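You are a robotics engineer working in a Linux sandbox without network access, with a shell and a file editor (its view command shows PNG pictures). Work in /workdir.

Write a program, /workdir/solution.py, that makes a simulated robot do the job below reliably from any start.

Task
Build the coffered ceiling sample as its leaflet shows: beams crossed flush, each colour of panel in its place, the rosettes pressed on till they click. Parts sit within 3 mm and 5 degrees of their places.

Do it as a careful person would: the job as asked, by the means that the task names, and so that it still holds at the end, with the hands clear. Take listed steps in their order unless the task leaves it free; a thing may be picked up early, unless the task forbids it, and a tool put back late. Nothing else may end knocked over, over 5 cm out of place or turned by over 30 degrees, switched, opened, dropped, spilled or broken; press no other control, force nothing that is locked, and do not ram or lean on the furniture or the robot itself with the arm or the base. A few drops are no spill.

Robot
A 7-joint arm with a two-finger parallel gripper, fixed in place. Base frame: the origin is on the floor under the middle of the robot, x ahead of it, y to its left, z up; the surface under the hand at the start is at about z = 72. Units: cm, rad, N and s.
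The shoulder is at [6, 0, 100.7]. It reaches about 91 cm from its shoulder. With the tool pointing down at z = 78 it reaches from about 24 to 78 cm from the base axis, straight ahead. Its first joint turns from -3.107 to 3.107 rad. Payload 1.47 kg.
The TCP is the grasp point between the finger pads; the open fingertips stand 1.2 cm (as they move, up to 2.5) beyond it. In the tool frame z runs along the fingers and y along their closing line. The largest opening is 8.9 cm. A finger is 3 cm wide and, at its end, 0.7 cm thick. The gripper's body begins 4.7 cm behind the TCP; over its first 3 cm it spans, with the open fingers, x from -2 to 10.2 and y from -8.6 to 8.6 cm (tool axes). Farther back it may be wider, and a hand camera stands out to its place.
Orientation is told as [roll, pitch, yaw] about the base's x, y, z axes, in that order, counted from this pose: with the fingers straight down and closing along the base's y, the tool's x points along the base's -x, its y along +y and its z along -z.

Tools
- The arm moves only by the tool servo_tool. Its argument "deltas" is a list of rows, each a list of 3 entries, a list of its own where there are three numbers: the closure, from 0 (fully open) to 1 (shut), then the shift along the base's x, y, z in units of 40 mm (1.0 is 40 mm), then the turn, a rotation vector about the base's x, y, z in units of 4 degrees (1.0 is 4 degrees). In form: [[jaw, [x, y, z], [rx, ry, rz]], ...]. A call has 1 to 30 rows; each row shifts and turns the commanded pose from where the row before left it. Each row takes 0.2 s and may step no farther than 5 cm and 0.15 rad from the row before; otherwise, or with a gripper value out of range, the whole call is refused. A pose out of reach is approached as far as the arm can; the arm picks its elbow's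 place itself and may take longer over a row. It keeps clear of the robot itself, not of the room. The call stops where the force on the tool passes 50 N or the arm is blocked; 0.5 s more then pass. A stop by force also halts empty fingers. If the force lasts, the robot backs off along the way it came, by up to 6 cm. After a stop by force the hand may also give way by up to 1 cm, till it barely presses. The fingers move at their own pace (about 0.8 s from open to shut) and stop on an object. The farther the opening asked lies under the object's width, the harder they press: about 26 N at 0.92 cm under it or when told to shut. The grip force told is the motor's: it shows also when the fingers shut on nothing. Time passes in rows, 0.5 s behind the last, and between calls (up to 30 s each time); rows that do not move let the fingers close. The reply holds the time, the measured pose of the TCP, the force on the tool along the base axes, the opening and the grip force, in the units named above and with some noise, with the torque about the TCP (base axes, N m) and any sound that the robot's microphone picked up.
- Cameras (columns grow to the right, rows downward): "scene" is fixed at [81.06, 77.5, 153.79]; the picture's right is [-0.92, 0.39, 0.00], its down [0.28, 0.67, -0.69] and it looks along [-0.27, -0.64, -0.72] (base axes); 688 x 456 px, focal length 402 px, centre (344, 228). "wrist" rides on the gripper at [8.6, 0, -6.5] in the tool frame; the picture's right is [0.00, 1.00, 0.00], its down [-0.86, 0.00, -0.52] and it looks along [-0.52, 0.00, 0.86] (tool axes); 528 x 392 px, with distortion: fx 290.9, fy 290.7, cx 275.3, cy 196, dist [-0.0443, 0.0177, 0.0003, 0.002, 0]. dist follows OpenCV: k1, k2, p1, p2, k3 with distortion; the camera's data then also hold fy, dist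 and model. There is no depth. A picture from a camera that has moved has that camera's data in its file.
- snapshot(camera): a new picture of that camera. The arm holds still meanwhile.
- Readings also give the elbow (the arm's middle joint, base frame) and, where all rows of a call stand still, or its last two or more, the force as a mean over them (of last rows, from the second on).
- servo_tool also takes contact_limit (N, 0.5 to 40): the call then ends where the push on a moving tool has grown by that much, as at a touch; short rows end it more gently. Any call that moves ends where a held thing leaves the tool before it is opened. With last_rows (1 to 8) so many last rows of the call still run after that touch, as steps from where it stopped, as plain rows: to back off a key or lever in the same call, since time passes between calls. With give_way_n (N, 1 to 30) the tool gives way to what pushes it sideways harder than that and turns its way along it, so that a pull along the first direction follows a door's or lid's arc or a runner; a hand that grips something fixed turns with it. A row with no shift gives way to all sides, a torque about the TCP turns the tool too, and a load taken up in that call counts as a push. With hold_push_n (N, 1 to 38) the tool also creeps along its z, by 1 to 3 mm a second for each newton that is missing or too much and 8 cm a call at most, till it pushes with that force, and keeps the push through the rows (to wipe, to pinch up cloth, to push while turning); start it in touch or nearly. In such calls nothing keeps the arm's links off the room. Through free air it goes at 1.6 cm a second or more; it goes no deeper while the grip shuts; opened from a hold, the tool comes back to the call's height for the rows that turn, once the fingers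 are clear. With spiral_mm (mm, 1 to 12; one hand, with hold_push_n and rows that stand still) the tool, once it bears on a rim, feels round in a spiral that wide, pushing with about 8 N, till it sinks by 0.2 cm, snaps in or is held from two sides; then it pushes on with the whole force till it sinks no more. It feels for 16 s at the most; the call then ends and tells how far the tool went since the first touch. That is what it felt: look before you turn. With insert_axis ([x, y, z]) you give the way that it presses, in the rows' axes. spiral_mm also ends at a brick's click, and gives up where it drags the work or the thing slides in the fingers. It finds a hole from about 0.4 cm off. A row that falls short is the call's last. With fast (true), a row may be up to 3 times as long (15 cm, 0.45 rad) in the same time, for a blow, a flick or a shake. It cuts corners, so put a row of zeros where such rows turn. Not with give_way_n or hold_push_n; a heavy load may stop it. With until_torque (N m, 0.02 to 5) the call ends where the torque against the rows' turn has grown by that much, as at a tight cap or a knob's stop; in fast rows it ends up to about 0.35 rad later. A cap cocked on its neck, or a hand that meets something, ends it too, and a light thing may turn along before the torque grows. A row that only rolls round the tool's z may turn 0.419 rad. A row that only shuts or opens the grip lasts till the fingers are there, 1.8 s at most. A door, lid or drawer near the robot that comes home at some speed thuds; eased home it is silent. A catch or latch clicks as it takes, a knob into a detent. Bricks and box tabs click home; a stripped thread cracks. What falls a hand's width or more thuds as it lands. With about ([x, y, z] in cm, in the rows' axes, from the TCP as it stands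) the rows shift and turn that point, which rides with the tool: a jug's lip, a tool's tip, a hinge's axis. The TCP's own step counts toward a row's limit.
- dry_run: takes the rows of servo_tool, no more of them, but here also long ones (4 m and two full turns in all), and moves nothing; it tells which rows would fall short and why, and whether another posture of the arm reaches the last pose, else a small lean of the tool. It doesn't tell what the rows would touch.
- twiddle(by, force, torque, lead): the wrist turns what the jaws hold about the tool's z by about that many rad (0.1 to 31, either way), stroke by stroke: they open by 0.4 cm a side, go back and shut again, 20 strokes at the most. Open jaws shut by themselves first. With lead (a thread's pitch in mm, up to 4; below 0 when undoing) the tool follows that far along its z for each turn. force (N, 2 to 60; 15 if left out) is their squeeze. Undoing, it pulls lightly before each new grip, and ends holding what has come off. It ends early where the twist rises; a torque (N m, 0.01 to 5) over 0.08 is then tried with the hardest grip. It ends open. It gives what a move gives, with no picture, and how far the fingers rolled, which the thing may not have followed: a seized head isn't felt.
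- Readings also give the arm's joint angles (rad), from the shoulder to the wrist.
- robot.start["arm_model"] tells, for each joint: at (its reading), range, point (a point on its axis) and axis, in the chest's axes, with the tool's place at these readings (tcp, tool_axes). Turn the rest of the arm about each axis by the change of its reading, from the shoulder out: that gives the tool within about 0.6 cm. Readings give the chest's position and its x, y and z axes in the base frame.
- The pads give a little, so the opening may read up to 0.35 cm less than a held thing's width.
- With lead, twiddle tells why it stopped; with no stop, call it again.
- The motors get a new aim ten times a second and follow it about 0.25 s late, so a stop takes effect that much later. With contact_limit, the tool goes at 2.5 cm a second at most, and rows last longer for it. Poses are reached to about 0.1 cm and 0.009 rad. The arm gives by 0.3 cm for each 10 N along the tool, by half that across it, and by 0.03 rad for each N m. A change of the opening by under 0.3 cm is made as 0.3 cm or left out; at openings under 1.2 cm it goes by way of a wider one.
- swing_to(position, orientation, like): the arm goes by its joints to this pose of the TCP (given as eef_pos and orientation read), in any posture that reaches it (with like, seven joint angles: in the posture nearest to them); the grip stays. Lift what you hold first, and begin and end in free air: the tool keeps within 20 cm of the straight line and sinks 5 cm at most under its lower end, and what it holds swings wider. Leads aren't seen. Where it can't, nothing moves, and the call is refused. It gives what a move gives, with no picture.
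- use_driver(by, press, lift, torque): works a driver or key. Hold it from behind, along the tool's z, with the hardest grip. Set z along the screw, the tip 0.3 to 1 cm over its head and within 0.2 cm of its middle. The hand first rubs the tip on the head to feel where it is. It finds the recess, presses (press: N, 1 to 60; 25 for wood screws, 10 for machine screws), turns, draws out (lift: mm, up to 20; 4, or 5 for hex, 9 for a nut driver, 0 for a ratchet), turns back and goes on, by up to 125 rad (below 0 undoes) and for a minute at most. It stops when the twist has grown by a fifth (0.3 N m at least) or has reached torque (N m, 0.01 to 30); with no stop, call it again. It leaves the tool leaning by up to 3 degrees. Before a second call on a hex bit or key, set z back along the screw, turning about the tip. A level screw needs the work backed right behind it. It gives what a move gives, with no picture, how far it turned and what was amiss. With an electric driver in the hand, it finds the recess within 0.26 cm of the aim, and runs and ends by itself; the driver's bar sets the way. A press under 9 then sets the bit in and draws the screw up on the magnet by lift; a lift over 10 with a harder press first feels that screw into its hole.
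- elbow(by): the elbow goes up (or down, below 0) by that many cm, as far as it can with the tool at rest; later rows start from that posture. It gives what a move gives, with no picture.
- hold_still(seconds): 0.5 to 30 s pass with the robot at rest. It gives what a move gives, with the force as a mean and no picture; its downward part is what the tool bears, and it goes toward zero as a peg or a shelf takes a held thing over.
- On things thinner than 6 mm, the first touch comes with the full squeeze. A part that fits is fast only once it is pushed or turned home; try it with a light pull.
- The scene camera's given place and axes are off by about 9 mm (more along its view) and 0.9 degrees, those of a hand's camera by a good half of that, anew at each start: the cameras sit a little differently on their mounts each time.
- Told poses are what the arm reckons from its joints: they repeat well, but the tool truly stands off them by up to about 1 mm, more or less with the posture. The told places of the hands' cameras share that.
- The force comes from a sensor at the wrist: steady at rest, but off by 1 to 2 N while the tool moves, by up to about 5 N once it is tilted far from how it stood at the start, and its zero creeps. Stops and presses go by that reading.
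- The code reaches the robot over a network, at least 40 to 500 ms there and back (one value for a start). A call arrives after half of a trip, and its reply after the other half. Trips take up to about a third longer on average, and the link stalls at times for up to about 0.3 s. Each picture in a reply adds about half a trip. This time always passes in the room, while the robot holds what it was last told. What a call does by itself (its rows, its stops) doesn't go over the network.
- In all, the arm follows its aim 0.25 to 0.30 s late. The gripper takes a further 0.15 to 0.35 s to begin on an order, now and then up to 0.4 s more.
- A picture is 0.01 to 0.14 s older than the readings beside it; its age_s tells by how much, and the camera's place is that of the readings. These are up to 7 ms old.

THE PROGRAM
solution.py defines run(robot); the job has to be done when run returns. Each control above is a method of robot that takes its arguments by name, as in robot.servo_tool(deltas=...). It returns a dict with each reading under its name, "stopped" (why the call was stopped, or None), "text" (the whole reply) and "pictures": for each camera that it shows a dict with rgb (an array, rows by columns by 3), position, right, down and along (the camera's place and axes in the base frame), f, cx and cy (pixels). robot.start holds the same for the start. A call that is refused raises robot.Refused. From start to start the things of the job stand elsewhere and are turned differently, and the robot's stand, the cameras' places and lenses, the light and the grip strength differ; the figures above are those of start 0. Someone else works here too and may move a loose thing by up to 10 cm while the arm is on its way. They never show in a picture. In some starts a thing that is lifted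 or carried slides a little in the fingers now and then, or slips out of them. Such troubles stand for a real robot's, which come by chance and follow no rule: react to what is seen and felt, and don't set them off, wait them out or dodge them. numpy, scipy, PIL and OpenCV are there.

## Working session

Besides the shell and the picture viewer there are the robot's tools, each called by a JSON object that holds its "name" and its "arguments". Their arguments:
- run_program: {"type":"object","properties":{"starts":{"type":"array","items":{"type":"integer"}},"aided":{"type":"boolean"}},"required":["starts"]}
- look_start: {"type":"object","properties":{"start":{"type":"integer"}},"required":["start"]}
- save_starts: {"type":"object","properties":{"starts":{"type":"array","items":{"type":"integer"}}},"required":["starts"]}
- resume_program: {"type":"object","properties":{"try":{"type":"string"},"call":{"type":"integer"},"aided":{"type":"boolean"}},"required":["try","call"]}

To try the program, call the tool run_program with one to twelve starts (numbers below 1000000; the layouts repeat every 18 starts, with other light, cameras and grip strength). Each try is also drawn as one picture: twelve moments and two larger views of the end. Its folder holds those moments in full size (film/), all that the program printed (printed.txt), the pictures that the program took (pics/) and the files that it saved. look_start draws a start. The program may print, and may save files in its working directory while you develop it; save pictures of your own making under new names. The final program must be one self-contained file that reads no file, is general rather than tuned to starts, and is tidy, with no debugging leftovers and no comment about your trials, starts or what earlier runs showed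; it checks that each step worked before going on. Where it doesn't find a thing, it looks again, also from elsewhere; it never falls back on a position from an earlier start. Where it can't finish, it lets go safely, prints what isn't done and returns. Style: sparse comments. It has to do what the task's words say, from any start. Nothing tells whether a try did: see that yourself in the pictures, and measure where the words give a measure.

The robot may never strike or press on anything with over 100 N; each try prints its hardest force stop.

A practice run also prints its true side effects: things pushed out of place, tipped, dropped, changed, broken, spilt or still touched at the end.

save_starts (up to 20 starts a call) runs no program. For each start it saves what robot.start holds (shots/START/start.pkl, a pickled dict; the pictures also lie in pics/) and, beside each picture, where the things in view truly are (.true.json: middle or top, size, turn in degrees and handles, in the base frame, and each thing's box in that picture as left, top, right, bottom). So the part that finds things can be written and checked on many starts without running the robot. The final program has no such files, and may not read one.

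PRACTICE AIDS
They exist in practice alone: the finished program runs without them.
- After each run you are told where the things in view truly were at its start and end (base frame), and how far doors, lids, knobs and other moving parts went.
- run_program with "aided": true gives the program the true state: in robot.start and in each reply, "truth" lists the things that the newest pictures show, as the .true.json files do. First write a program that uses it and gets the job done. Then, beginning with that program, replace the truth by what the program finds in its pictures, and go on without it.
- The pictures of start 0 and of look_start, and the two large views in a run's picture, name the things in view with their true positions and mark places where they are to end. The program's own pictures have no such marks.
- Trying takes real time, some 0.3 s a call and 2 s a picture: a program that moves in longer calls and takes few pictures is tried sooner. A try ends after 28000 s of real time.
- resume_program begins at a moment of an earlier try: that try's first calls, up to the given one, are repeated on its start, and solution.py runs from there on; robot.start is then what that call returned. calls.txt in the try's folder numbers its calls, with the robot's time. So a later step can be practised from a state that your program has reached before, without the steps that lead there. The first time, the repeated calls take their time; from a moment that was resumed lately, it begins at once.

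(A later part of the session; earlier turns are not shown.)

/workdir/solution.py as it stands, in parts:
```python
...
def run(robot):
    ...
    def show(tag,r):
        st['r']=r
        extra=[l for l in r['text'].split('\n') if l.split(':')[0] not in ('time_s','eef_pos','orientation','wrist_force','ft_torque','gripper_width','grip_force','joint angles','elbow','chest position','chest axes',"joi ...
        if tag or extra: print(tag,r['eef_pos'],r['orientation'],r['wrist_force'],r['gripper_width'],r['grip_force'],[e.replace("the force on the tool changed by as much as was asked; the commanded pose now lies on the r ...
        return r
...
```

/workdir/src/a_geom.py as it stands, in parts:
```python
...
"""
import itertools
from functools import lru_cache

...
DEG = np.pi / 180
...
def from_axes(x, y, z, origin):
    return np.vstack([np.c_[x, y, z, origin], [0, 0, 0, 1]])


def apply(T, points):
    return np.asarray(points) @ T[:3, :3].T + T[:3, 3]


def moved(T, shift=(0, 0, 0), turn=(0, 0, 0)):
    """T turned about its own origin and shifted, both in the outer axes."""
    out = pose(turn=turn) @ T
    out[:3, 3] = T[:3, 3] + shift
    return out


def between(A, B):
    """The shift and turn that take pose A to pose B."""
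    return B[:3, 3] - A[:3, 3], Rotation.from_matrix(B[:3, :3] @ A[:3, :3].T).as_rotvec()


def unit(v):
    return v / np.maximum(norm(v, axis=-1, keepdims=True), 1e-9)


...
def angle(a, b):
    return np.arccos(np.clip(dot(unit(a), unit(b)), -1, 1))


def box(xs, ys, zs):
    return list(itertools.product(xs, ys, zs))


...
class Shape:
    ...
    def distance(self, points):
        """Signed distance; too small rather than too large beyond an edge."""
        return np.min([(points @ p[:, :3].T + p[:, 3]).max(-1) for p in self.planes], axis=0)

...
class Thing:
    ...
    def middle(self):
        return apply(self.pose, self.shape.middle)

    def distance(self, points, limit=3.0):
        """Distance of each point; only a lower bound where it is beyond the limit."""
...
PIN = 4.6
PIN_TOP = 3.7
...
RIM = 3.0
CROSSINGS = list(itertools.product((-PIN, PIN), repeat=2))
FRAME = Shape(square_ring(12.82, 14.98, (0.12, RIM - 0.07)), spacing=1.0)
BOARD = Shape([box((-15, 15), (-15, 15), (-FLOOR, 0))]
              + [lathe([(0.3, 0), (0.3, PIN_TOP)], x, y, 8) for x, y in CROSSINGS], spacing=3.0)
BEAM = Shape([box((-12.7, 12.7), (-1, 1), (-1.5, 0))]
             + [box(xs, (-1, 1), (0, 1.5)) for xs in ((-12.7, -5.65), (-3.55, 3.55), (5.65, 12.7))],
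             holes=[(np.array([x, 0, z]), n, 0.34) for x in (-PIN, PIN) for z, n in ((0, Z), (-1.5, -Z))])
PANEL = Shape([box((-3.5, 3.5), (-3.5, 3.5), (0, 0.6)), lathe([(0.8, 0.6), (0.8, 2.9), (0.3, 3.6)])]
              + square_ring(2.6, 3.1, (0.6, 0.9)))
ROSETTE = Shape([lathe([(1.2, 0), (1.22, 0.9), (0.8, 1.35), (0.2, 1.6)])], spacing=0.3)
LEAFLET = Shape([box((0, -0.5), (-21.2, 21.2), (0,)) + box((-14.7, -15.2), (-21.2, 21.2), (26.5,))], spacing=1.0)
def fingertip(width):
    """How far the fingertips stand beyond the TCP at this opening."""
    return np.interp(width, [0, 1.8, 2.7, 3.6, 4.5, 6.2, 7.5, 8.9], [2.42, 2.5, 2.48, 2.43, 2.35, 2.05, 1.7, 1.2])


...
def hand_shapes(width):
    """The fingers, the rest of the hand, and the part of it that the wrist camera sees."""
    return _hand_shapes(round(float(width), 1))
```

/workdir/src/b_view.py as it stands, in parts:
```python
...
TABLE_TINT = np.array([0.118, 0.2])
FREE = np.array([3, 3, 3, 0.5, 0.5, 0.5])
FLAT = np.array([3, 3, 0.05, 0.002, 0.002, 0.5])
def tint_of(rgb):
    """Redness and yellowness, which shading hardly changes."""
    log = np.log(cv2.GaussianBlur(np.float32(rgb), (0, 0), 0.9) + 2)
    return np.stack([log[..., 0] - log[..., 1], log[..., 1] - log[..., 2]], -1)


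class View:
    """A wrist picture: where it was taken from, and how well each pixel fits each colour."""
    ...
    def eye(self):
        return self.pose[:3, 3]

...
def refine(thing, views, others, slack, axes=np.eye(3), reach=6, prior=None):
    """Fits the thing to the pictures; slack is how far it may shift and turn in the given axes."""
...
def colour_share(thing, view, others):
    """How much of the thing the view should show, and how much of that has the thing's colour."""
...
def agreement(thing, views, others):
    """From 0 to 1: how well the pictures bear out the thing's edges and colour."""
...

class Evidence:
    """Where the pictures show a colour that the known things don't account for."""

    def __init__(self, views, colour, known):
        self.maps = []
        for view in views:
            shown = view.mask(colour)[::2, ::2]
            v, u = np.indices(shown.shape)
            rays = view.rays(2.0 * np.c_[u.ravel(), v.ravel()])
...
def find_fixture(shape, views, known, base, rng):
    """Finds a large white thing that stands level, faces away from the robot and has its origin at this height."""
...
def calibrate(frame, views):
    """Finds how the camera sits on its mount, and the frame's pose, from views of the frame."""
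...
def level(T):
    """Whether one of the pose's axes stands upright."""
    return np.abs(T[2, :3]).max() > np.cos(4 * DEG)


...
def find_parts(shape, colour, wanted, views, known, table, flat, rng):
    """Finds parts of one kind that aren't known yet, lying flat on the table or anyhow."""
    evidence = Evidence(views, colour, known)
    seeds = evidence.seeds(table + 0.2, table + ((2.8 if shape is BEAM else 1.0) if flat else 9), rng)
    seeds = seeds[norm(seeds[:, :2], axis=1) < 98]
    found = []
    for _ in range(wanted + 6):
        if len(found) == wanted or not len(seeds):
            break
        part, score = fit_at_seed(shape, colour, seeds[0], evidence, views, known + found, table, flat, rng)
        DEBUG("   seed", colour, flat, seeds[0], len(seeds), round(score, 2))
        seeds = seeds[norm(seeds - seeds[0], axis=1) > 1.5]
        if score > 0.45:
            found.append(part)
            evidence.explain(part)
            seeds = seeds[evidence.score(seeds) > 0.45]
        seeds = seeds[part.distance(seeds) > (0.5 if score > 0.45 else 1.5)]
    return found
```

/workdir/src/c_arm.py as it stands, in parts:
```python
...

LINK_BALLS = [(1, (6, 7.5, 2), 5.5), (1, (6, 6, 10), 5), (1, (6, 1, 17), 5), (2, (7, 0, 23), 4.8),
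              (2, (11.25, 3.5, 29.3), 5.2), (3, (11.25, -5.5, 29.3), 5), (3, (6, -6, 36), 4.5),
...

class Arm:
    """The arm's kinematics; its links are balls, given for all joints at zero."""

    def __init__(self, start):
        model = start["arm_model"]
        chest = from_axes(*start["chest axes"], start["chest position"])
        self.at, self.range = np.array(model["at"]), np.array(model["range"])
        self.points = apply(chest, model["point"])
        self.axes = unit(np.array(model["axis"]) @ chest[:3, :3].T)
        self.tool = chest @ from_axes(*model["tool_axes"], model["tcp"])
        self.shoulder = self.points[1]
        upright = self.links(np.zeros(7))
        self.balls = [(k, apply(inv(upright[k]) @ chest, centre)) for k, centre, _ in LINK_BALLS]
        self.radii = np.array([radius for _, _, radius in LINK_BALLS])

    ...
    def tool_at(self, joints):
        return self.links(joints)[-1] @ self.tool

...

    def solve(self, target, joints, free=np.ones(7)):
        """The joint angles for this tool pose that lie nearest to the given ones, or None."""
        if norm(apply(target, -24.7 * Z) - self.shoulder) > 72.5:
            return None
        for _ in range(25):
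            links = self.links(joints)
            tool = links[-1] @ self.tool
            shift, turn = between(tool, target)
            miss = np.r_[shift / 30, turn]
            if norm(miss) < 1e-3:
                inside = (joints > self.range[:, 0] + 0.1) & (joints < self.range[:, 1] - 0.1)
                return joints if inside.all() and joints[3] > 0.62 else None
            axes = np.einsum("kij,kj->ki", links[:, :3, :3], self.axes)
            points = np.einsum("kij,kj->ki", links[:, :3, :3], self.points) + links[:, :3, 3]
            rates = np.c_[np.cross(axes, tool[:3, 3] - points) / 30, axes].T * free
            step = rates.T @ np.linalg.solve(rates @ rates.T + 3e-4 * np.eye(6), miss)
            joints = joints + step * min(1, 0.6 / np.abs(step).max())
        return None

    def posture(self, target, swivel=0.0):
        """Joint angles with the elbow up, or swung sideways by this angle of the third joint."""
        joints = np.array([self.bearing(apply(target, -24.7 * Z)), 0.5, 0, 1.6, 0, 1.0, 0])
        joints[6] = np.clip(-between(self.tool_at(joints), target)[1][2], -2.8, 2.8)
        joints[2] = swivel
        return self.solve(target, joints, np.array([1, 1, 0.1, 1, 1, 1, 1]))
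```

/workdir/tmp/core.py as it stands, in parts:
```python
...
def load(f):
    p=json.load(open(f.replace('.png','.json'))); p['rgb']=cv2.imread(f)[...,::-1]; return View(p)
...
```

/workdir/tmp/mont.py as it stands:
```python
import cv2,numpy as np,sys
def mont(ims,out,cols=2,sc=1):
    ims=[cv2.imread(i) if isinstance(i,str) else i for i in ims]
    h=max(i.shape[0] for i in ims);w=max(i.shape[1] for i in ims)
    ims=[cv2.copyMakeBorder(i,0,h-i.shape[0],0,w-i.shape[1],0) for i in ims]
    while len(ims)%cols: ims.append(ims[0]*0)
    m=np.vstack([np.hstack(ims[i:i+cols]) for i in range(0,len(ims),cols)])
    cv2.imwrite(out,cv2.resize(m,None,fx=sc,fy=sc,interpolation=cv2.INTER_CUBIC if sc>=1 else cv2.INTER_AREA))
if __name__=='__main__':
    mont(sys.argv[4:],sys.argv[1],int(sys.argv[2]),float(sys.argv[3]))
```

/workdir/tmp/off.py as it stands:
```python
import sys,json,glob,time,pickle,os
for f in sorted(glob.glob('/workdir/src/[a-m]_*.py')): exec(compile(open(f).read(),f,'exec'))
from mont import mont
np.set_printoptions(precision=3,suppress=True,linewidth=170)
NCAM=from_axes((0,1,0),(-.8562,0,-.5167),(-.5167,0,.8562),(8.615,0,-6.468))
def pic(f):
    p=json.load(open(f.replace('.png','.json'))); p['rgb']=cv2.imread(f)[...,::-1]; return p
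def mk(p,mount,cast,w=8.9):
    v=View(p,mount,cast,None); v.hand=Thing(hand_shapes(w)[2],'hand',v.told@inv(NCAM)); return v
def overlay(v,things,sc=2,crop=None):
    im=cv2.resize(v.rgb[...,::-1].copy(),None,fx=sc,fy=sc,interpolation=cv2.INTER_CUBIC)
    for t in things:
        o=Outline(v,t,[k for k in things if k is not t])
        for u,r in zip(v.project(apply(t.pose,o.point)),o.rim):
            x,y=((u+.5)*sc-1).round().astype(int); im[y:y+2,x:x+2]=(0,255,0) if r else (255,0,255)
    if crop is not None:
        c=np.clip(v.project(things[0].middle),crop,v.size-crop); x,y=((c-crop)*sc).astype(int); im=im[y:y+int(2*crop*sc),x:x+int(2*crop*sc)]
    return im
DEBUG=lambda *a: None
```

```bash
cd /workdir && cat >> src/c_arm.py <<'E'


class Hand:
    """Moves the tool; every move counts from where the tool was last measured."""

    def __init__(self, robot):
        self.robot, self.reading, self.opening = robot, robot.start, OPEN

    @property
    def pose(self):
        turn = Rotation.from_euler("xyz", self.reading["orientation"]).as_rotvec()
        return pose(self.reading["eef_pos"], turn) @ UNTURNED

    @property
    def joints(self):
        return np.array(self.reading["joint angles"])

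    @property
    def width(self):
        return self.reading["gripper_width"]

    @property
    def force(self):
        return np.array(self.reading["wrist_force"])

    def follow(self, poses, step=3.0, rest=0, **options):
        """Goes through these poses in rows of at most step; False if the robot stopped on the way."""
        jaw = float(np.clip(1 - self.opening / OPEN, 0, 1))
        rows = []
        for here, there in zip([self.pose] + poses, poses):
            shift, turn = between(here, there)
            count = int(max(norm(shift) / step, norm(turn) / 0.12)) + 1
            rows += [[jaw, (shift / count / 4).tolist(), (turn / count / (4 * DEG)).tolist()]] * count
        rows += [[jaw, [0, 0, 0], [0, 0, 0]]] * rest
        for first in range(0, len(rows), 30):
            self.reading = self.robot.servo_tool(deltas=rows[first:first + 30], **options)
            EXTRA(self.reading)  #DBG
            if self.reading["stopped"]:
                return False
        return True

    def shift(self, by, **options):
        return self.follow([moved(self.pose, by)], **options)

    def settle(self, target, within=0.035):
        for tries in range(6):
            shift, turn = between(self.pose, target)
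            if norm(shift * (1, 1, 0.3)) < within and norm(turn) < within / 7:
                break
            self.follow([moved(self.pose, 0.8 * shift, 0.7 * turn)])
        DEBUG("      settle", tries, *between(self.pose, target))  #DBG

    def grip(self, opening):
        self.opening = opening
        self.follow([], rest=2)

    def swing(self, target, joints):
        orientation = Rotation.from_matrix((target @ UNTURNED)[:3, :3]).as_euler("xyz")
        self.reading = self.robot.swing_to(position=target[:3, 3].tolist(), orientation=orientation.tolist(),
                                           like=joints.tolist())
        EXTRA(self.reading)  #DBG
        if np.abs(self.joints - joints).max() > 0.1: DEBUG("      swing off", joints, self.joints)  #DBG
        return not self.reading["stopped"]
E
python3 - <<'E'
s=open('/workdir/src/c_arm.py').read()
s=s.replace('''LINK_BALLS = [''','''OPEN = 8.9
UNTURNED = from_axes(-X, Y, -Z, (0, 0, 0))
LINK_BALLS = [''')
s=s.replace('''

class Arm:''','''

def facing(yaw, tilt=0.0):
    """The tool with its camera towards this bearing and its fingers tilted that way from straight down."""
    return pose(turn=yaw * Z) @ pose(turn=-tilt * Y) @ pose(turn=np.pi * X)


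class Arm:''')
open('/workdir/src/c_arm.py','w').write(s)
E
cat > src/d_plan.py <<'E'


# ---------------------------------------------------------------- the work and how to handle it

Place = namedtuple("Place", "name shape colour pose entry")
Grasp = namedtuple("Grasp", "tool width opening joints")

KINDS = [(BEAM, "brown", 4), (PANEL, "gold", 1), (PANEL, "blue", 4), (PANEL, "white", 4), (ROSETTE, "gold", 4)]
SYMMETRY = {BEAM: 2, PANEL: 4, ROSETTE: 24}
HOVER = 6.0


def places_in(frame):
    """The leaflet's steps; entry is how high above its place a part begins to need a true fit."""
    cells = [(2 * PIN * i, 2 * PIN * j) for j in (1, 0, -1) for i in (1, 0, -1)]
    steps = [("lower beam", BEAM, "brown", pose((x, 0, 1.5), np.pi / 2 * Z), PIN_TOP) for x in (PIN, -PIN)]
    steps += [("upper beam", BEAM, "brown", pose((0, y, 1.5), np.pi * X), RIM) for y in (-PIN, PIN)]
    for rank, colour in enumerate(("gold", "blue", "white")):
        steps += [(colour + " panel", PANEL, colour, pose((*cell, 0)), RIM)
                  for cell in cells if np.count_nonzero(cell) == rank]
    steps += [("rosette", ROSETTE, "gold", pose((x, y, RIM)), PIN_TOP - RIM) for y, x in CROSSINGS]
    return [Place(f"{name} ({T[0, 3]:+.0f}, {T[1, 3]:+.0f})", shape, colour, frame @ T, entry)
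            for name, shape, colour, T, entry in steps]


def alike(shape, T):
    return [T @ pose(turn=Z * 2 * np.pi * k / SYMMETRY[shape]) for k in range(SYMMETRY[shape])]


def nearest_alike(shape, T, near):
    if shape is ROSETTE:
        return T @ pose(turn=Z * np.arctan2(T[:3, 1] @ near[:3, 0], T[:3, 0] @ near[:3, 0]))
    return min(alike(shape, T), key=lambda V: norm(between(V, near)[1]))


def fills(part, place, within=0.25):
    if part.shape is not place.shape or part.colour != place.colour:
        return False
    shift, turn = between(nearest_alike(part.shape, place.pose, part.pose), part.pose)
    return norm(shift) < within and norm(turn) < (1.5 if part.shape is BEAM else 4) * DEG


def handles(part, bearing):
    """Where the fingers may close: cost, point, closing axis, width, and how far the tips may pass the point."""
    if part.shape is BEAM:
        spots = (0, 1.5, -1.5, 7.5, -7.5, 10, -10)
        return [(0.4 * abs(x), x * X, axis, width, np.arange(deep, deep - 1.9, -0.3))
                for x in spots for axis, width, deep in ((Y, 2.0, 1.1), (Z, 3.0, 1.3))]
    up = part.pose[2, :3]
    across = np.cross(Z, up if abs(up[2]) < 0.995 else facing(bearing)[:3, 0] @ part.pose[:3, :3])
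    axes = [apply(pose(turn=a * DEG * Z), unit(across)) for a in range(0, 180, 15)]
    if part.shape is ROSETTE:
        return [(0, 0.5 * Z, axis, 2.4, np.arange(0.32 if up[2] > 0.9 else 0.82, -0.1, -0.1)) for axis in axes]
    rims = [(3 + abs(k) / 4, 0.3 * Z + k * np.cross(Z, axis), axis, 7.0, np.arange(1.2, 0.2, -0.3))
            for axis in (X, Y) for k in (0, 2, -2)]
    return [(0, 2 * Z, axis, 1.6, np.arange(0.8, 0, -0.15)) for axis in axes] + rims


class Scene:
    """What is known to stand on the table, and the moves that fit between it."""

    def __init__(self, arm, table):
        self.arm, self.table = arm, table
        self.frame = self.leaflet = self.area = None
        self.fixtures, self.parts, self.places = [], [], []

    def things(self, but=None):
        return [thing for thing in self.fixtures + self.parts if thing is not but]

    def holder(self, place):
        return next((part for part in self.parts if fills(part, place)), None)

    def loose(self):
        return [part for part in self.parts if not any(fills(part, place) for place in self.places)]

    def missing(self):
        lacks = [(shape, colour, count - sum(p.shape is shape and p.colour == colour for p in self.parts))
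                 for shape, colour, count in KINDS]
        return [lack for lack in lacks if lack[2] > 0]

    def on_table(self, part):
        return level(part.pose) and apply(part.pose, part.shape.corners)[:, 2].min() < self.table + 0.3

    def over_frame(self, part):
        return (np.abs(apply(inv(self.frame.pose) @ part.pose, part.shape.core)[:, :2]).max(1) < 14.8).any()

    def clear(self, shape, T, margin, things, above=None):
        """Whether the shape keeps this margin from the things, and as much (or above) from the table."""
        corners = apply(T, shape.corners)
        if corners[:, 2].min() < self.table + (margin if above is None else above):
            return False
        points = None
        for thing in things:
            local = (corners - thing.pose[:3, 3]) @ thing.pose[:3, :3]
            if np.maximum(local.min(0) - thing.shape.high, thing.shape.low - local.max(0)).max() < margin:
                points = apply(T, shape.skin) if points is None else points
                if thing.distance(points, margin).min() < margin:
                    return False
        return True

    def hand_fits(self, tool, width, things, margin=0.12):
        fingers, body, _ = hand_shapes(width)
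        return self.clear(fingers, tool, margin, things) and self.clear(body, tool, margin + 0.6, things)

    def arm_fits(self, joints, margin=2.0):
        if joints is None:
            return False
        centres = self.arm.centres(joints)
        gaps = centres[:, 2] - self.table - 5
        if self.leaflet is not None:
            gaps = np.minimum(gaps, LEAFLET_SKIN.query(apply(inv(self.leaflet.pose), centres))[0])
        return (gaps - self.arm.radii).min() > margin

    def reach(self, tool):
        """A posture for this tool pose that keeps the arm off the leaflet, or None."""
        for swivel in (0, 0.6, -0.6):
            joints = self.arm.posture(tool, swivel)
            if joints is None or self.arm_fits(joints, 3.0):
                return joints
        return None

    def track(self, poses, joints):
        """The posture after following these poses, or None if the arm can't."""
        for T in poses:
            joints = self.arm.solve(T, joints, slack=0.08)
            if not self.arm_fits(joints):
                return None
        return joints

    def comes_free(self, tool, opening, things):
        return all(self.hand_fits(tool @ pose(-back * Z), opening, things) for back in (0, 1, 2, 4, HOVER))

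    def grasps(self, part, failed=()):
        """The ways to take the part, the easiest first."""
        bearing = self.arm.bearing(part.middle)
        outward, things, options = facing(bearing)[:3, 0], self.things(), []
        for cost, point, axis, width, depths in handles(part, bearing):
            sides = (0,) if part.shape is BEAM else (0, 0.5, -0.5, 1, -1)
            seats = sorted((1.5 * (depths[0] - d) + 0.4 * abs(s), s, d) for s in sides for d in depths)
            for y in np.outer((1, -1), part.pose[:3, :3] @ axis):
                if abs(y[2]) < 0.72:
                    x = unit(np.cross(Z, y))
                    upright = from_axes(x, y, np.cross(x, y), apply(part.pose, point))
                    for tilt in range(-50, 71, 5):
                        total = cost + 0.7 * angle(x, outward) ** 2 + abs(tilt - 1) / 10 + 3 * abs(y[2])
                        options.append((total, len(options), upright @ pose(turn=tilt * DEG * Y), width, seats))
        heapq.heapify(options)
        while options:
            total, number, T, width, ((cost, side, depth), *seats) = heapq.heappop(options)
            tool = T @ pose((side, 0, depth - fingertip(width)))
            if any(norm(shift) < 1.5 and norm(turn) < 0.3 for shift, turn in (between(F, tool) for F in failed)):
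                continue
            opening = next((width + gap for gap in (1.2, 0.7) if self.comes_free(tool, width + gap, things)), None)
            if opening is None:
                if seats:
                    heapq.heappush(options, (total - cost + seats[0][0], number, T, width, seats))
                continue
            joints = self.reach(tool)
            if joints is not None:
                joints = self.track([tool @ pose(-HOVER * Z)], joints)
            if joints is not None:
                yield Grasp(tool, width, opening, joints)

    def seat_for(self, part, held, width, place, lean):
        """The tool pose that puts the part, held like this, in its place; None if the hand doesn't fit."""
        tools = [T @ inv(held) for T in alike(part.shape, place.pose)]
        if angle(tools[0][:3, 2], -Z) > lean:
            return None
        now = part.pose @ inv(held)
        ahead = facing(self.arm.bearing(place.pose[:3, 3]))
        for tool in sorted(tools, key=lambda T: norm(between(ahead, T)[1]) + 0.3 * norm(between(now, T)[1])):
            if self.comes_free(tool, width + 0.8, self.things(part)) and self.reach(tool) is not None:
                return tool
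        return None

    def spots(self, part):
        """Free points of the table in easy reach, those near the part first."""
        grid = np.array(box(np.arange(-90, 90, 2.0), np.arange(-90, 90, 2.0), (self.table + 0.3,)))
        grid = grid[(grid[:, :2] @ self.area[:, :2].T + self.area[:, 2]).max(1) < 0]
        away = norm(grid[:, :2] - self.arm.shoulder[:2], axis=1)
        room = np.min([thing.distance(grid) for thing in self.things(part)], axis=0)
        cost = norm(grid - part.middle, axis=1) - 3 * np.minimum(room, 8) + 0.5 * np.abs(away - 57)
        cost[(away < 38) | (away > 66) | (room < (4.5 if part.shape is PANEL else 3))] = np.inf
        while np.isfinite(cost).any():
            spot = grid[cost.argmin()]
            cost[norm(grid - spot, axis=1) < 3.5] = np.inf
            yield spot

    def rests_for(self, part, held, width, up):
        """Tool poses that set the part, held like this, on a free spot with its own axis up upright."""
        up = held[:3, :3] @ up
        if up[2] > -0.3 or abs(up[1]) > 0.72:
            return
        x = unit(np.cross(up, Y))
        turned, things = inv(from_axes(x, np.cross(up, x), up, (0, 0, 0))), self.things(part)
        for spot in itertools.islice(self.spots(part), 40):
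            for yaw in sorted(range(-105, 106, 15), key=abs):
                tool = pose(turn=(self.arm.bearing(spot) + yaw * DEG) * Z) @ turned
                low = apply(tool @ held, part.shape.corners)[:, 2].min()
                tool[:3, 3] = *(spot - apply(tool @ held, part.shape.middle))[:2], self.table - low
                if not self.hand_fits(tool, width + 0.8, [], 0.0):
                    return
                outline = apply(tool @ held, part.shape.corners)[:, :2]
                if ((outline @ self.area[:, :2].T + self.area[:, 2]).max() < 1
                        and self.clear(part.shape, tool @ held, 1.5, things, -1)
                        and self.comes_free(moved(tool, 0.15 * Z), width + 0.8, things) and self.reach(tool) is not None):
                    yield tool

    def plan(self, part, place, failed=(), staged=True):
        """A grasp, and which of the part's axes is to stand upright on the table (None: it goes to its place)."""
        grasps, goal_up = [], place.pose[2, :3]
        wanted = part.shape is place.shape and part.colour == place.colour
        for grasp in itertools.islice(self.grasps(part, failed), 150):
            grasps.append((grasp, inv(grasp.tool) @ part.pose))
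            if wanted and self.seat_for(part, grasps[-1][1], grasp.width, place, LEAN[part.shape]) is not None:
                return grasp, None
            if len(grasps) > 10 and angle(part.pose[2, :3], goal_up) < 0.5:
                break
        for off in (0,) + (STAGES[part.shape] if staged else ()):
            for (grasp, held), sign in itertools.product(grasps, (1, -1) if off else (1,)):
                up = apply(pose(turn=sign * off * DEG * (Y if part.shape is BEAM else held[1, :3])), goal_up)
                if self.rest_for(part, held, grasp.width, up, place) is not None:
                    return grasp, up
        return None, None

    def rest_for(self, part, held, width, up, place):
        """The first rest from which the part can be taken on towards its place."""
        start = part.pose
        for tool in itertools.islice(self.rests_for(part, held, width, up), 30):
            if abs(up @ place.pose[2, :3]) > 0.3:
                return tool
            part.pose = tool @ held
            onward = self.plan(part, place, staged=False)[0]
            part.pose = start
            if onward is not None:
                return tool
        return None

    def route(self, start, end, width, part, held):
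        """Poses from above start to above end that carry the part clear over all that lies between."""
        shift, turn = between(start @ held, end @ held)
        count = int(max(norm(shift) / 2.5, norm(turn) / 0.1)) + 2
        line = [moved(start @ held, t * shift, t * turn) @ inv(held) for t in np.linspace(0, 1, count)]
        things, heights = self.things(part), []
        for T in line:
            free = (R for R in (moved(T, lift * Z) for lift in np.arange(-8, 30, 0.5))
                    if self.clear(part.shape, R @ held, 1.5, things) and self.hand_fits(R, width, things, 1.0))
            heights.append(next(free, moved(T, 30 * Z))[2, 3])
        heights[0], heights[-1] = max(heights[0], start[2, 3]), max(heights[-1], end[2, 3])
        apart = np.abs(np.subtract.outer(range(count), range(count)))
        heights = (np.array(heights) - 1.2 * np.maximum(apart - 1, 0)).max(1)
        return [moved(T, (height - T[2, 3]) * Z) for T, height in zip(line, heights)]
E
python3 - <<'E'
s=open('/workdir/src/d_plan.py').read()
s=s.replace('''HOVER = 6.0
''','''LEAN = {BEAM: 12 * DEG, PANEL: 12 * DEG, ROSETTE: 7 * DEG}
STAGES = {BEAM: (90,), PANEL: (20, 40, 55), ROSETTE: (15, 30, 90)}
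LEAFLET_SKIN = cKDTree(LEAFLET.skin)
HOVER = 6.0
''')
open('/workdir/src/d_plan.py','w').write(s)
s=open('/workdir/src/c_arm.py').read()
s=s.replace("def solve(self, target, joints, free=np.ones(7)):","def solve(self, target, joints, free=np.ones(7), slack=0.0):")
s=s.replace("joints[3] > 0.62 else","joints[3] > 0.62 - slack else")
open('/workdir/src/c_arm.py','w').write(s)
s=open('/workdir/src/a_geom.py').read()
s=s.replace("import itertools\n","import heapq\nimport itertools\nfrom collections import namedtuple\n")
open('/workdir/src/a_geom.py','w').write(s)
E
cd tmp && cat > t6.py <<'E'
from off import *
cal=pickle.load(open('cal.pkl','rb')); allp=pickle.load(open('parts.pkl','rb'))
arm=Arm(pickle.load(open('../shots/2/start.pkl','rb')))
for s,(M,cast,F,L) in cal.items():
    sc=Scene(arm,F[2,3]-2); sc.frame=Thing(FRAME,'white',F); sc.leaflet=Thing(LEAFLET,'white',L); sc.fixtures=[sc.frame,Thing(BOARD,'wood',F),sc.leaflet]
    sc.parts=[Thing({'B':BEAM,'P':PANEL,'R':ROSETTE}[k],c,T) for k,c,T in allp[s]]; sc.places=places_in(F)
    sc.area=ConvexHull(np.vstack([apply(t.pose,t.shape.corners)[:,:2] for t in sc.parts+[sc.frame]])).equations
    log=[];t0=time.time()
    for pl in sc.places:
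      for k in range(3):
        part=min([p for p in sc.loose() if p.shape is pl.shape and p.colour==pl.colour and p.pose[2,2]*pl.pose[2,2]>0],key=lambda p:norm(p.middle-F[:3,3]))
        g,up=sc.plan(part,pl)
        if g is None: log.append('NONE'); break
        held=inv(g.tool)@part.pose
        end=sc.seat_for(part,held,g.width,pl,.3) if up is None else sc.rest_for(part,held,g.width,up,pl)
        r=sc.route(g.tool,end,g.width,part,held); q=sc.track([g.tool]+r+[end],g.joints)
        log.append(f"{pl.name[0]}{angle(g.tool[:3,2],-Z)/DEG:.0f}"+(f"[{g.tool[2,3]-74.5:.1f},{g.opening}]" if pl.shape is BEAM else '')+('' if up is None else f'>{end[:2,3].round()}s{g.joints[2]:.1f}')+('' if q is not None else '!!'))
        part.pose=end@held
        if up is None: break
    print(s,round(time.time()-t0,1),*log)
E
python3 t6.py
```

```text
0 4.0 l0[0.4,2.7] l0[0.4,3.2] u0[0.5,3.2] u0[0.4,3.2] g0 b0 b0 b10 b0 w0 w0 w0 w0 r10>[58. 36.]s-0.0 r0 r0 r0 r35>[57. 40.]s0.4 r0
1 4.6 l0[1.7,3.2] l0[0.4,3.2] u0[0.4,3.2] u0[0.4,3.2] g0 b0 b0 b0 b10 w0 w0 w0 w0 r40>[61. 34.]s0.4 r0 r20>[56. 42.]s-0.0 r0 r0 r5
3 4.5 l0[0.9,3.2] l0[0.3,3.2] u0[0.3,3.2] u5[0.3,3.2] g0 b0 b0 b0 b5 w0 w0 w0 w0 r20>[58. 40.]s0.5 r0 r0 r40>[57. 40.]s0.3 r0 r0
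4 3.2 l0[1.6,3.2] l0[0.4,3.2] u0[0.5,3.2] u0[0.5,3.2] g0 b0 b0 b0 b20>[ 58. -38.]s0.0 b0 w0 w0 w0 w0 r0 r5 r20>[58. 40.]s0.5 r0 r0
7 2.5 l0[0.4,3.2] l0[0.4,3.2] u0[0.4,3.2] u0[0.4,3.2] g0 b0 b0 b0 b5 w0 w0 w10 w0 r0 r10>[56. 42.]s-0.0 r0 r0 r10>[52. 46.]s-0.0 r0
8 3.8 l0[0.4,3.2] l0[0.4,3.2] u0[0.4,3.2] u0[0.5,3.2] g0 b0 b0 b0 b15>[ 62. -34.]s-0.0 b0 w0 w0 w5 w0 r0 r0 r30>[58. 40.]s0.4 r0 r15>[54. 44.]s-0.0 r0
10 3.5 l0[0.5,3.2] l0[1.7,3.2] u0[0.5,3.2] u0[0.5,3.2] g0 b0 b0 b0 b0 w0 w0 w0 w0 r20>[62. 34.]s0.5 r0 r20>[58. 40.]s-0.0 r0 r0 r15>[54. 44.]s-0.0 r0
11 2.6 l0[0.3,3.2] l0[0.3,3.2] u0[0.3,3.2] u0[0.3,3.2] g5 b0 b0 b0 b5 w0 w0 w0 w0 r0 r0 r10>[52. 46.]s-0.0 r0 r25>[56. 42.]s0.0 r0
12 3.2 l0[0.7,2.7] l0[0.4,3.2] u0[0.4,3.2] u0[0.4,3.2] g0 b0 b0 b0 b20>[ 60. -34.]s-0.0 b0 w0 w0 w0 w0 r25>[62. 34.]s0.5 r0 r5 r0 r5
15 3.9 l0[1.0,3.2] l0[0.4,3.2] u0[0.4,3.2] u0[0.5,3.2] g0 b0 b0 b0 b25>[ 64. -30.]s0.0 b0 w0 w0 w15>[ 68. -20.]s-0.0 w0 w0 r0 r10>[56. 42.]s-0.0 r0 r15>[57. 40.]s0.5 r0 r0
16 5.2 l0[1.5,3.2] l0[0.4,3.2] u0[0.3,3.2] u0[0.4,3.2] g0 b0 b0 b0 b20>[ 60. -36.]s0.0 b0 w0 w0 w5 w0 r20>[64. 30.]s0.5 r0 r0 r0 r40>[57. 40.]s0.3 r0
17 4.5 l0[0.3,3.2] l0[0.3,3.2] u0[0.3,2.7] u0[0.3,3.2] g0 b0 b0 b20>[ 67. -22.]s-0.0 b0 b0 w0 w0 w15>[ 68. -22.]s-0.0 w0 w0 r0 r35>[61. 34.]s0.4 r0 r10>[56. 42.]s-0.0 r0 r0
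```

```bash
cd /workdir && cat > src/e_job.py <<'E'


# ---------------------------------------------------------------- the job

TABLE = 72.0
SWEEPS = [(54, 28), (60, 0), (66, 36)]
FRAME_VIEWS = [((0, -6, 23), -85, 0), ((0, -3, 14), -45, 10), ((2, 0, 18), 0, 5), ((0, 3, 14), 45, 10), ((0, 6, 23), 85, 0)]
STEADY = np.array([0.15, 0.1, 0.03, 0.004, 0.004, 0.05])
SLID = np.array([2, 0.1, 2, 0.01, 0.3, 0.05])


class Trouble(Exception):
    """Things aren't as believed, so it takes a new look."""


class Stuck(Exception):
    """There is no way on."""


class Job:
    def __init__(self, robot):
        self.robot, self.hand, self.arm = robot, Hand(robot), Arm(robot.start)
        self.scene = Scene(self.arm, TABLE)
        self.mount, self.cast = np.eye(4), np.zeros(2)
        self.rng = np.random.default_rng(0)
        self.home = moved(facing(0), (48, 0, TABLE + 38))
        self.failed, self.clicked = [], set()

    # ---- getting about

    def travel(self, target, joints):
        """Takes the empty hand to this pose and posture, over whatever is in the way."""
        scene, hand = self.scene, self.hand
        for first, last in sorted(itertools.product((0, 4, 10, 18, 28), repeat=2), key=sum):
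            start = scene.track([moved(hand.pose, first * Z)], hand.joints) if first else hand.joints
            end = scene.track([moved(target, last * Z)], joints)
            if start is None or end is None:
                continue
            way = np.linspace(start, end, int(np.abs(end - start).max() / 0.03) + 3)[1:-1]
            if all(scene.arm_fits(q) and scene.hand_fits(self.arm.tool_at(q), hand.width, scene.things(), 1.5) for q in way):
                if ((not first or hand.shift(first * Z)) and hand.swing(moved(target, last * Z), end)
                        and (not last or hand.follow([target]))):
                    return
                raise Trouble("the hand was stopped on its way")
        raise Trouble("there is no free way for the hand")

    def visit(self, target):
        """A view from this tool pose, in a list that is empty if the hand can't be there."""
        joints = self.scene.reach(target)
        if joints is None or not self.scene.hand_fits(target, OPEN, self.scene.things(), 2.0):
            return []
        self.travel(target, joints)
        self.hand.grip(OPEN)
        return [self.picture()]

    # ---- looking

    def picture(self):
        shot = self.robot.snapshot(camera="wrist")["pictures"]["wrist"]
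        return View(shot, self.mount, self.cast, Thing(hand_shapes(self.hand.width)[2], "hand", self.hand.pose))

    def sweep(self, x, tilt):
        poses = [moved(facing(y / 3 * DEG, tilt * DEG), (x, y, TABLE + 32)) for y in (42, 22, 2, -18, -38)]
        return [view for T in poses for view in self.visit(T)]

    def look_at(self, point, distance):
        """Views of a point from the left, the right and above."""
        views = []
        for options in ([(70, 0), (90, 10), (60, 20), (30, 40)], [(0, 5), (0, 20), (0, 35), (0, 55)],
                        [(-70, 0), (-90, 10), (-60, 20), (-30, 40)]):
            for away, (yaw, tilt) in itertools.product((distance, distance + 8), options):
                T = facing(self.arm.bearing(point) + yaw * DEG, tilt * DEG)
                seen = self.visit(moved(T, point - apply(T, CAMERA + away * GAZE)))
                if seen:
                    views += seen
                    break
        return views

    def survey(self):
        scene, views = self.scene, []
        self.hand.shift(max(0, TABLE + 36 - self.hand.pose[2, 3]) * Z)
        self.hand.swing(self.home, self.arm.posture(self.home))
        for sweep in SWEEPS:
            views += self.sweep(*sweep)
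            if not self.cast.any():
                self.cast += np.median([tint_of(v.rgb[:200]) for v in views], axis=(0, 1, 2)) - TABLE_TINT
            frame, score = find_fixture(FRAME, views, [], TABLE + FLOOR, self.rng)
            if score > 0.4:
                break
        else:
            raise Stuck("the frame isn't to be seen")
        self.set_fixtures(frame, views)
        for offset, yaw, tilt in FRAME_VIEWS:
            views += self.visit(moved(facing(yaw * DEG, tilt * DEG), frame.pose[:3, 3] + offset))
        self.mount, frame = calibrate(frame, views)
        self.set_fixtures(frame, views)
        scene.places = places_in(frame.pose)
        DEBUG("frame", *between(np.eye(4), frame.pose), "mount", *between(np.eye(4), self.mount), self.cast)  #DBG
        self.take_stock(views, SWEEPS[1:])
        scene.area = ConvexHull(np.vstack([apply(t.pose, t.shape.corners)[:, :2] for t in scene.parts + [frame]])).equations

    def set_fixtures(self, frame, views):
        scene = self.scene
        scene.frame, scene.table = frame, frame.pose[2, 3] - FLOOR
        leaflet, score = find_fixture(LEAFLET, views, [frame], scene.table, self.rng)
        scene.leaflet = leaflet if score > 0.3 else None
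        scene.fixtures = [frame, Thing(BOARD, "wood", frame.pose)] + ([leaflet] if score > 0.3 else [])

    def take_stock(self, views, sweeps=SWEEPS):
        """Forgets the parts that aren't where they were, and looks until all are found."""
        scene = self.scene
        for sweep in [None] + sweeps:
            views = views + self.sweep(*sweep) if sweep else views
            SAVE("stock", self, views)  #DBG
            scene.parts = [part for part in scene.parts if not gone(part, views, scene.things(part))]
            for flat in (True, False):
                for shape, colour, count in scene.missing():
                    scene.parts += find_parts(shape, colour, count, views, scene.things(), scene.table, flat, self.rng)
            if not scene.missing():
                break

    def held_now(self, part, held):
        """Measures how the part sits in the fingers."""
        view, tool, others = self.picture(), self.hand.pose, self.scene.things(part)
        part.pose = tool @ held
        SAVE("held", self, [view], part)  #DBG
        steady = refine(part, [view], others, STEADY, tool[:3, :3])
        slid = [refine(part.at(tool @ pose((x, 0, z)) @ held), [view], others, SLID, tool[:3, :3], 14, part.pose)
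                for x in (0, -0.8, 0.8) for z in (0, 0.6, 1.2)]
        scores = [agreement(fit, [view], others) for fit in [steady] + slid]
        scores[0] += 0.06
        best = ([steady] + slid)[np.argmax(scores)]
        DEBUG("    held", np.argmax(scores), np.array([scores[0], max(scores[1:])]), *between(held, inv(tool) @ best.pose))  #DBG
        part.pose = best.pose
        return inv(tool) @ best.pose

    # ---- handling

    def check_hold(self, width):
        if self.hand.width < width - 0.6 or "left the tool" in (self.hand.reading["stopped"] or ""):
            raise Trouble("the part slipped out of the fingers")

    def let_go(self):
        hand = self.hand
        hand.grip(hand.width + 0.8)
        hand.follow([hand.pose @ pose(-HOVER * Z)], step=2.0, rest=1)

    def take(self, part, grasp):
        """Picks the part up and returns its pose in the tool's axes."""
        scene, hand = self.scene, self.hand
        self.travel(grasp.tool @ pose(-HOVER * Z), grasp.joints)
        hand.grip(grasp.opening)
        views = [self.picture()]
        SAVE("take", self, views, part)  #DBG
        seen = refine(part, views, scene.things(part), FLAT, reach=10)
        held = inv(grasp.tool) @ part.pose
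        DEBUG("    seen", round(agreement(seen, views, scene.things(part)), 2), *between(part.pose, seen.pose))  #DBG
        if agreement(seen, views, scene.things(part)) < 0.35 or norm(seen.middle - part.middle) > 1:
            scene.parts.remove(part)
            raise Trouble("the part isn't where it was")
        part.pose = nearest_alike(part.shape, seen.pose, part.pose)
        tool = part.pose @ inv(held)
        for back, step in ((HOVER - 1.5, 0.5), (1.0, 0.4), (0.0, 0.2)):
            if not hand.follow([tool @ pose(-back * Z)], step=step, contact_limit=5):
                break
        miss = (inv(hand.pose) @ tool)[:3, 3]
        if norm(miss) < 0.35:
            hand.grip(0)
            DEBUG("    grip", hand.width, miss, hand.force)  #DBG
            if abs(hand.width - grasp.width) < 0.4:
                return pose(miss * (1, 0, 1)) @ held
        self.failed.append(grasp.tool)
        raise Trouble("the fingers didn't get hold of the part")

    def carry(self, part, held, width, end):
        scene, hand = self.scene, self.hand
        way = scene.route(hand.pose, end, width, part, held)
        if scene.track(way + [end], hand.joints) is None:
            raise Trouble("the arm can't carry the part there")
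        arrived = hand.follow(way[:1], step=1.5) and hand.follow(way[1:], rest=1)
        part.pose = hand.pose @ held
        self.check_hold(width)
        if not arrived:
            raise Trouble("the hand was stopped on its way")

    def set_down(self, part, held, width, up, place):
        tool = self.scene.rest_for(part, held, width, up, place)
        if tool is None:
            raise Trouble("there is no room to set the part down")
        self.carry(part, held, width, tool)
        self.hand.follow([moved(tool, -0.4 * Z)], step=0.2, contact_limit=3)
        part.pose = self.hand.pose @ held
        self.let_go()

    def insert(self, part, held, width, place):
        scene, hand = self.scene, self.hand
        self.carry(part, held, width, scene.seat_for(part, held, width, place, 20 * DEG))
        held = self.held_now(part, held)
        tool = nearest_alike(part.shape, place.pose, part.pose) @ inv(held)
        hand.follow([moved(tool, (place.entry + 0.9) * Z)])
        hand.follow([moved(tool, (place.entry + 0.55) * Z)])
        for offset in [0 * X] + [r * apply(pose(turn=a * DEG * Z), X) for r in (0.09, 0.17) for a in (0, 180, 90, 270, 45, 225, 135, 315)]:
            hand.settle(moved(tool, offset + (place.entry + 0.25) * Z))
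            hand.shift(-(place.entry + 0.6) * Z, step=0.2, contact_limit=6)
            left = hand.pose[2, 3] - tool[2, 3]
            DEBUG("    down", offset, between(tool, hand.pose)[0], hand.force, hand.reading["stopped"] is not None)  #DBG
            if left < (0.55 if part.shape is ROSETTE else 0.25):
                break
            hand.shift(0.3 * Z)
        if part.shape is ROSETTE:
            for _ in range(9):
                hand.shift(-0.2 * Z)
                DEBUG("    press", between(tool, hand.pose)[0], hand.force)  #DBG
                if hand.force[2] > 38:
                    break
            hand.shift(hand.force[2] / 35 * Z)
        part.pose = tool @ held
        self.let_go()
        views = [self.picture()]
        SAVE("placed", self, views, part)  #DBG
        seen = refine(part, views, scene.things(part), FREE / 10, reach=3)
        DEBUG("    placed", round(agreement(seen, views, scene.things(part)), 2), *between(part.pose, seen.pose))  #DBG

    def choose(self, place):
        scene = self.scene
        fitting = [p for p in scene.loose() if p.shape is place.shape and p.colour == place.colour]
        if not fitting:
            raise Stuck("no such part is to be seen")
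        return min(fitting, key=lambda p: norm(p.middle - scene.frame.middle) + 50 * angle(p.pose[2, :3], place.pose[2, :3]))

    def fill(self, place):
        scene = self.scene
        for _ in range(6):
            if scene.holder(place):
                return
            part = self.choose(place)
            try:
                grasp, up = scene.plan(part, place, self.failed)
                DEBUG(place.name, "from", part.middle, part.pose[2, :3], "up", up, self.hand.reading["time_s"])  #DBG
                if grasp is None:
                    raise Stuck("the hand can't get at the part")
                held = self.take(part, grasp)
                if up is None:
                    self.insert(part, held, grasp.width, place)
                else:
                    self.set_down(part, held, grasp.width, up, place)
            except Trouble as trouble:
                print(f"{place.name}: {trouble}")
                self.let_go()
                scene.parts = [p for p in scene.parts if p is not part]
                self.take_stock(self.look_at(np.r_[part.middle[:2], scene.table + 2], 32))
        raise Stuck("it didn't go in")


def run(robot):
    job = Job(robot)
    job.survey()
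    for place in job.scene.places:
        job.fill(place)
    job.look_at(job.scene.frame.middle, 36)
E
python3 - <<'E'
s=open('/workdir/src/c_arm.py').read()
s=s.replace('''OPEN = 8.9
''','''OPEN = 8.9
CAMERA, GAZE = np.array([8.6, 0, -6.5]), np.array([-0.44, 0, 0.9])
''')
open('/workdir/src/c_arm.py','w').write(s)
s=open('/workdir/src/b_view.py').read()
s=s.replace('''class Evidence:''','''def gone(thing, views, others):
    """Whether the pictures show the thing's spot without its colour."""
    seen, right = np.transpose([colour_share(thing, view, others) for view in views])
    return seen.max() > 0.5 and seen @ right < 0.6 * seen.sum()


class Evidence:''')
s=s.replace('''round(score, 2))
''','''round(score, 2)) if not flat or score < 0.5 else 0  #DBG
''')
s='\n\n'+s.lstrip('\n')
open('/workdir/src/b_view.py','w').write(s)
E
cat > tmp/dbg.py <<'E'


import pickle, time
np.set_printoptions(precision=3, suppress=True, linewidth=200)
DEBUG = print
_KNOWN = ('time_s','eef_pos','orientation','wrist_force','ft_torque','gripper_width','grip_force','joint angles','elbow','chest position','chest axes',"joints allow a turn about the tool's z of",'mean force')
def EXTRA(r):
    extra = [l for l in r['text'].split('\n') if l.split(':')[0] not in _KNOWN and 'changed by as much' not in l]
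    if extra: print('      !', r['time_s'], r['eef_pos'], r['gripper_width'], extra)
_SAVED = []
def SAVE(tag, job, views, part=None):
    names = {BEAM:'BEAM',PANEL:'PANEL',ROSETTE:'ROSETTE',FRAME:'FRAME',BOARD:'BOARD',LEAFLET:'LEAFLET'}
    things = job.scene.things()
    _SAVED.append(dict(tag=tag, time=job.hand.reading['time_s'], mount=job.mount, cast=job.cast, table=job.scene.table, area=job.scene.area,
        views=[(v.told, v.hand.pose, 2*(v.hand.shape.high[1]-4.3), v.rgb[::40, ::40].copy()) for v in views], joints=job.hand.joints,
        things=[(names[t.shape], t.colour, t.pose.copy()) for t in things], part=things.index(part) if part in things else None))
    pickle.dump(_SAVED, open('saved.pkl', 'wb'))
E
cat > build.sh <<'E'
#!/bin/bash
cd /workdir
if [ "$1" = final ]; then cat src/*.py | grep -v '#DBG' > solution.py; else cat src/*.py tmp/dbg.py > solution.py; fi
python3 -c "import ast;ast.parse(open('solution.py').read())"; wc -l solution.py
E
chmod +x build.sh; ./build.sh
```

```text
1228 solution.py
```

{"name": "run_program", "arguments": {"starts": [0]}}

```text
start 0: the program crashed; ended at 1012 s after 755 calls; force stops 17, the hardest at 60 N; side effects: none; picture: runs/007_start0/film.png
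truly, at the start (base frame, cm): 
truly, at the end (base frame, cm): ceiling beam middle [62.6, 5.0, 75.5], turned -91.0 degrees; ceiling beam middle [53.4, 4.9, 75.5], turned -90.0 degrees; ceiling beam middle [58.0, 0.8, 77.8], turned -175.0 degrees; ceiling beam middle [58.0, 9.6, 75.5], turned 180.0 degrees; coffer panel middle [57.3, 11.6, 76.0], turned -59.0 degrees; coffer panel middle [69.5, -25.6, 73.8], turned 80.0 degrees; coffer panel middle [48.8, 4.9, 75.8], turned 90.0 degrees; coffer panel middle [61.0, -15.8, 73.8], turned 98.0 degrees; coffer panel middle [58.0, 14.6, 79.2], turned 85.0 degrees; coffer panel middle [56.1, -34.1, 73.8], turned 87.0 degrees; coffer panel middle [36.7, -9.8, 73.8], turned 117.0 degrees; coffer panel middle [67.2, 4.4, 75.8], turned 90.0 degrees; coffer panel middle [40.1, -38.5, 73.8], turned 114.0 degrees; rosette middle [69.3, 51.3, 72.8], turned 56.0 degrees; rosette middle [64.0, 47.0, 72.8], turned 61.0 degrees; rosette middle [59.0, 47.5, 72.8], turned 62.0 degrees
] 2.76 ['stops so far: 17, the hardest at 60 N']
    seen 0.83 [0.003 0.003 0.006] [ 0.    -0.001  0.004]
      ! 976.6 [56.05, -34.06, 80.21] 2.76 ['stops so far: 17, the hardest at 60 N']
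      ! 979.3 [56.04, -34.06, 76.69] 2.76 ['stops so far: 17, the hardest at 60 N']
      ! 981.1 [56.08, -34.06, 75.75] 2.76 ['stops so far: 17, the hardest at 60 N']
      ! 983.0 [56.08, -34.06, 75.77] 1.56 ['stops so far: 17, the hardest at 60 N']
    grip 1.56 [-0.042  0.007  0.02 ] [ 0.2 -0.1  0.6]
      ! 985.0 [56.06, -34.05, 77.73] 1.56 ['stops so far: 17, the hardest at 60 N']
      ! 986.2 [56.04, -34.01, 77.76] 1.56 ['stops so far: 17, the hardest at 60 N']
      ! 989.6 [56.11, -34.01, 75.78] 1.56 ['stops so far: 17, the hardest at 60 N']
      ! 991.3 [56.1, -34.01, 75.78] 2.35 ['stops so far: 17, the hardest at 60 N']
      ! 992.9 [56.08, -33.97, 81.75] 2.35 ['stops so far: 17, the hardest at 60 N']
blue panel (+0, -9) from [ 56.079 -33.993  73.869] [0.004 0.004 1.   ] up [0.003 0.003 1.   ] 992.9
      ! 994.1 [56.08, -33.97, 81.74] 2.35 ['stops so far: 17, the hardest at 60 N']
      ! 995.6 [56.08, -33.97, 81.74] 2.76 ['stops so far: 17, the hardest at 60 N']
    seen 0.82 [-0.003 -0.038 -0.001] [ 0.    -0.001  0.005]
      ! 997.5 [56.11, -34.02, 80.34] 2.76 ['stops so far: 17, the hardest at 60 N']
      ! 1000.1 [56.12, -34.05, 76.69] 2.76 ['stops so far: 17, the hardest at 60 N']
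      ! 1001.9 [56.07, -34.05, 75.74] 2.76 ['stops so far: 17, the hardest at 60 N']
      ! 1003.6 [56.07, -34.05, 75.77] 1.56 ['stops so far: 17, the hardest at 60 N']
    grip 1.56 [-0.009 -0.02  -0.019] [ 0.1 -0.4  0.7]
      ! 1004.8 [56.08, -34.02, 77.22] 1.56 ['stops so far: 17, the hardest at 60 N']
      ! 1006.0 [56.0, -34.0, 77.32] 1.56 ['stops so far: 17, the hardest at 60 N']
      ! 1008.8 [56.01, -34.03, 75.79] 1.56 ['stops so far: 17, the hardest at 60 N']
      ! 1010.4 [56.02, -34.02, 75.79] 2.35 ['stops so far: 17, the hardest at 60 N']
      ! 1012.0 [56.0, -34.02, 81.85] 2.35 ['stops so far: 17, the hardest at 60 N']
Traceback (most recent call last):
  File "solution.py", line 1210, in run
    job.fill(place)
    ~~~~~~~~^^^^^^^
  File "solution.py", line 1203, in fill
    raise Stuck("it didn't go in")
<run_path>.Stuck: it didn't go in
```

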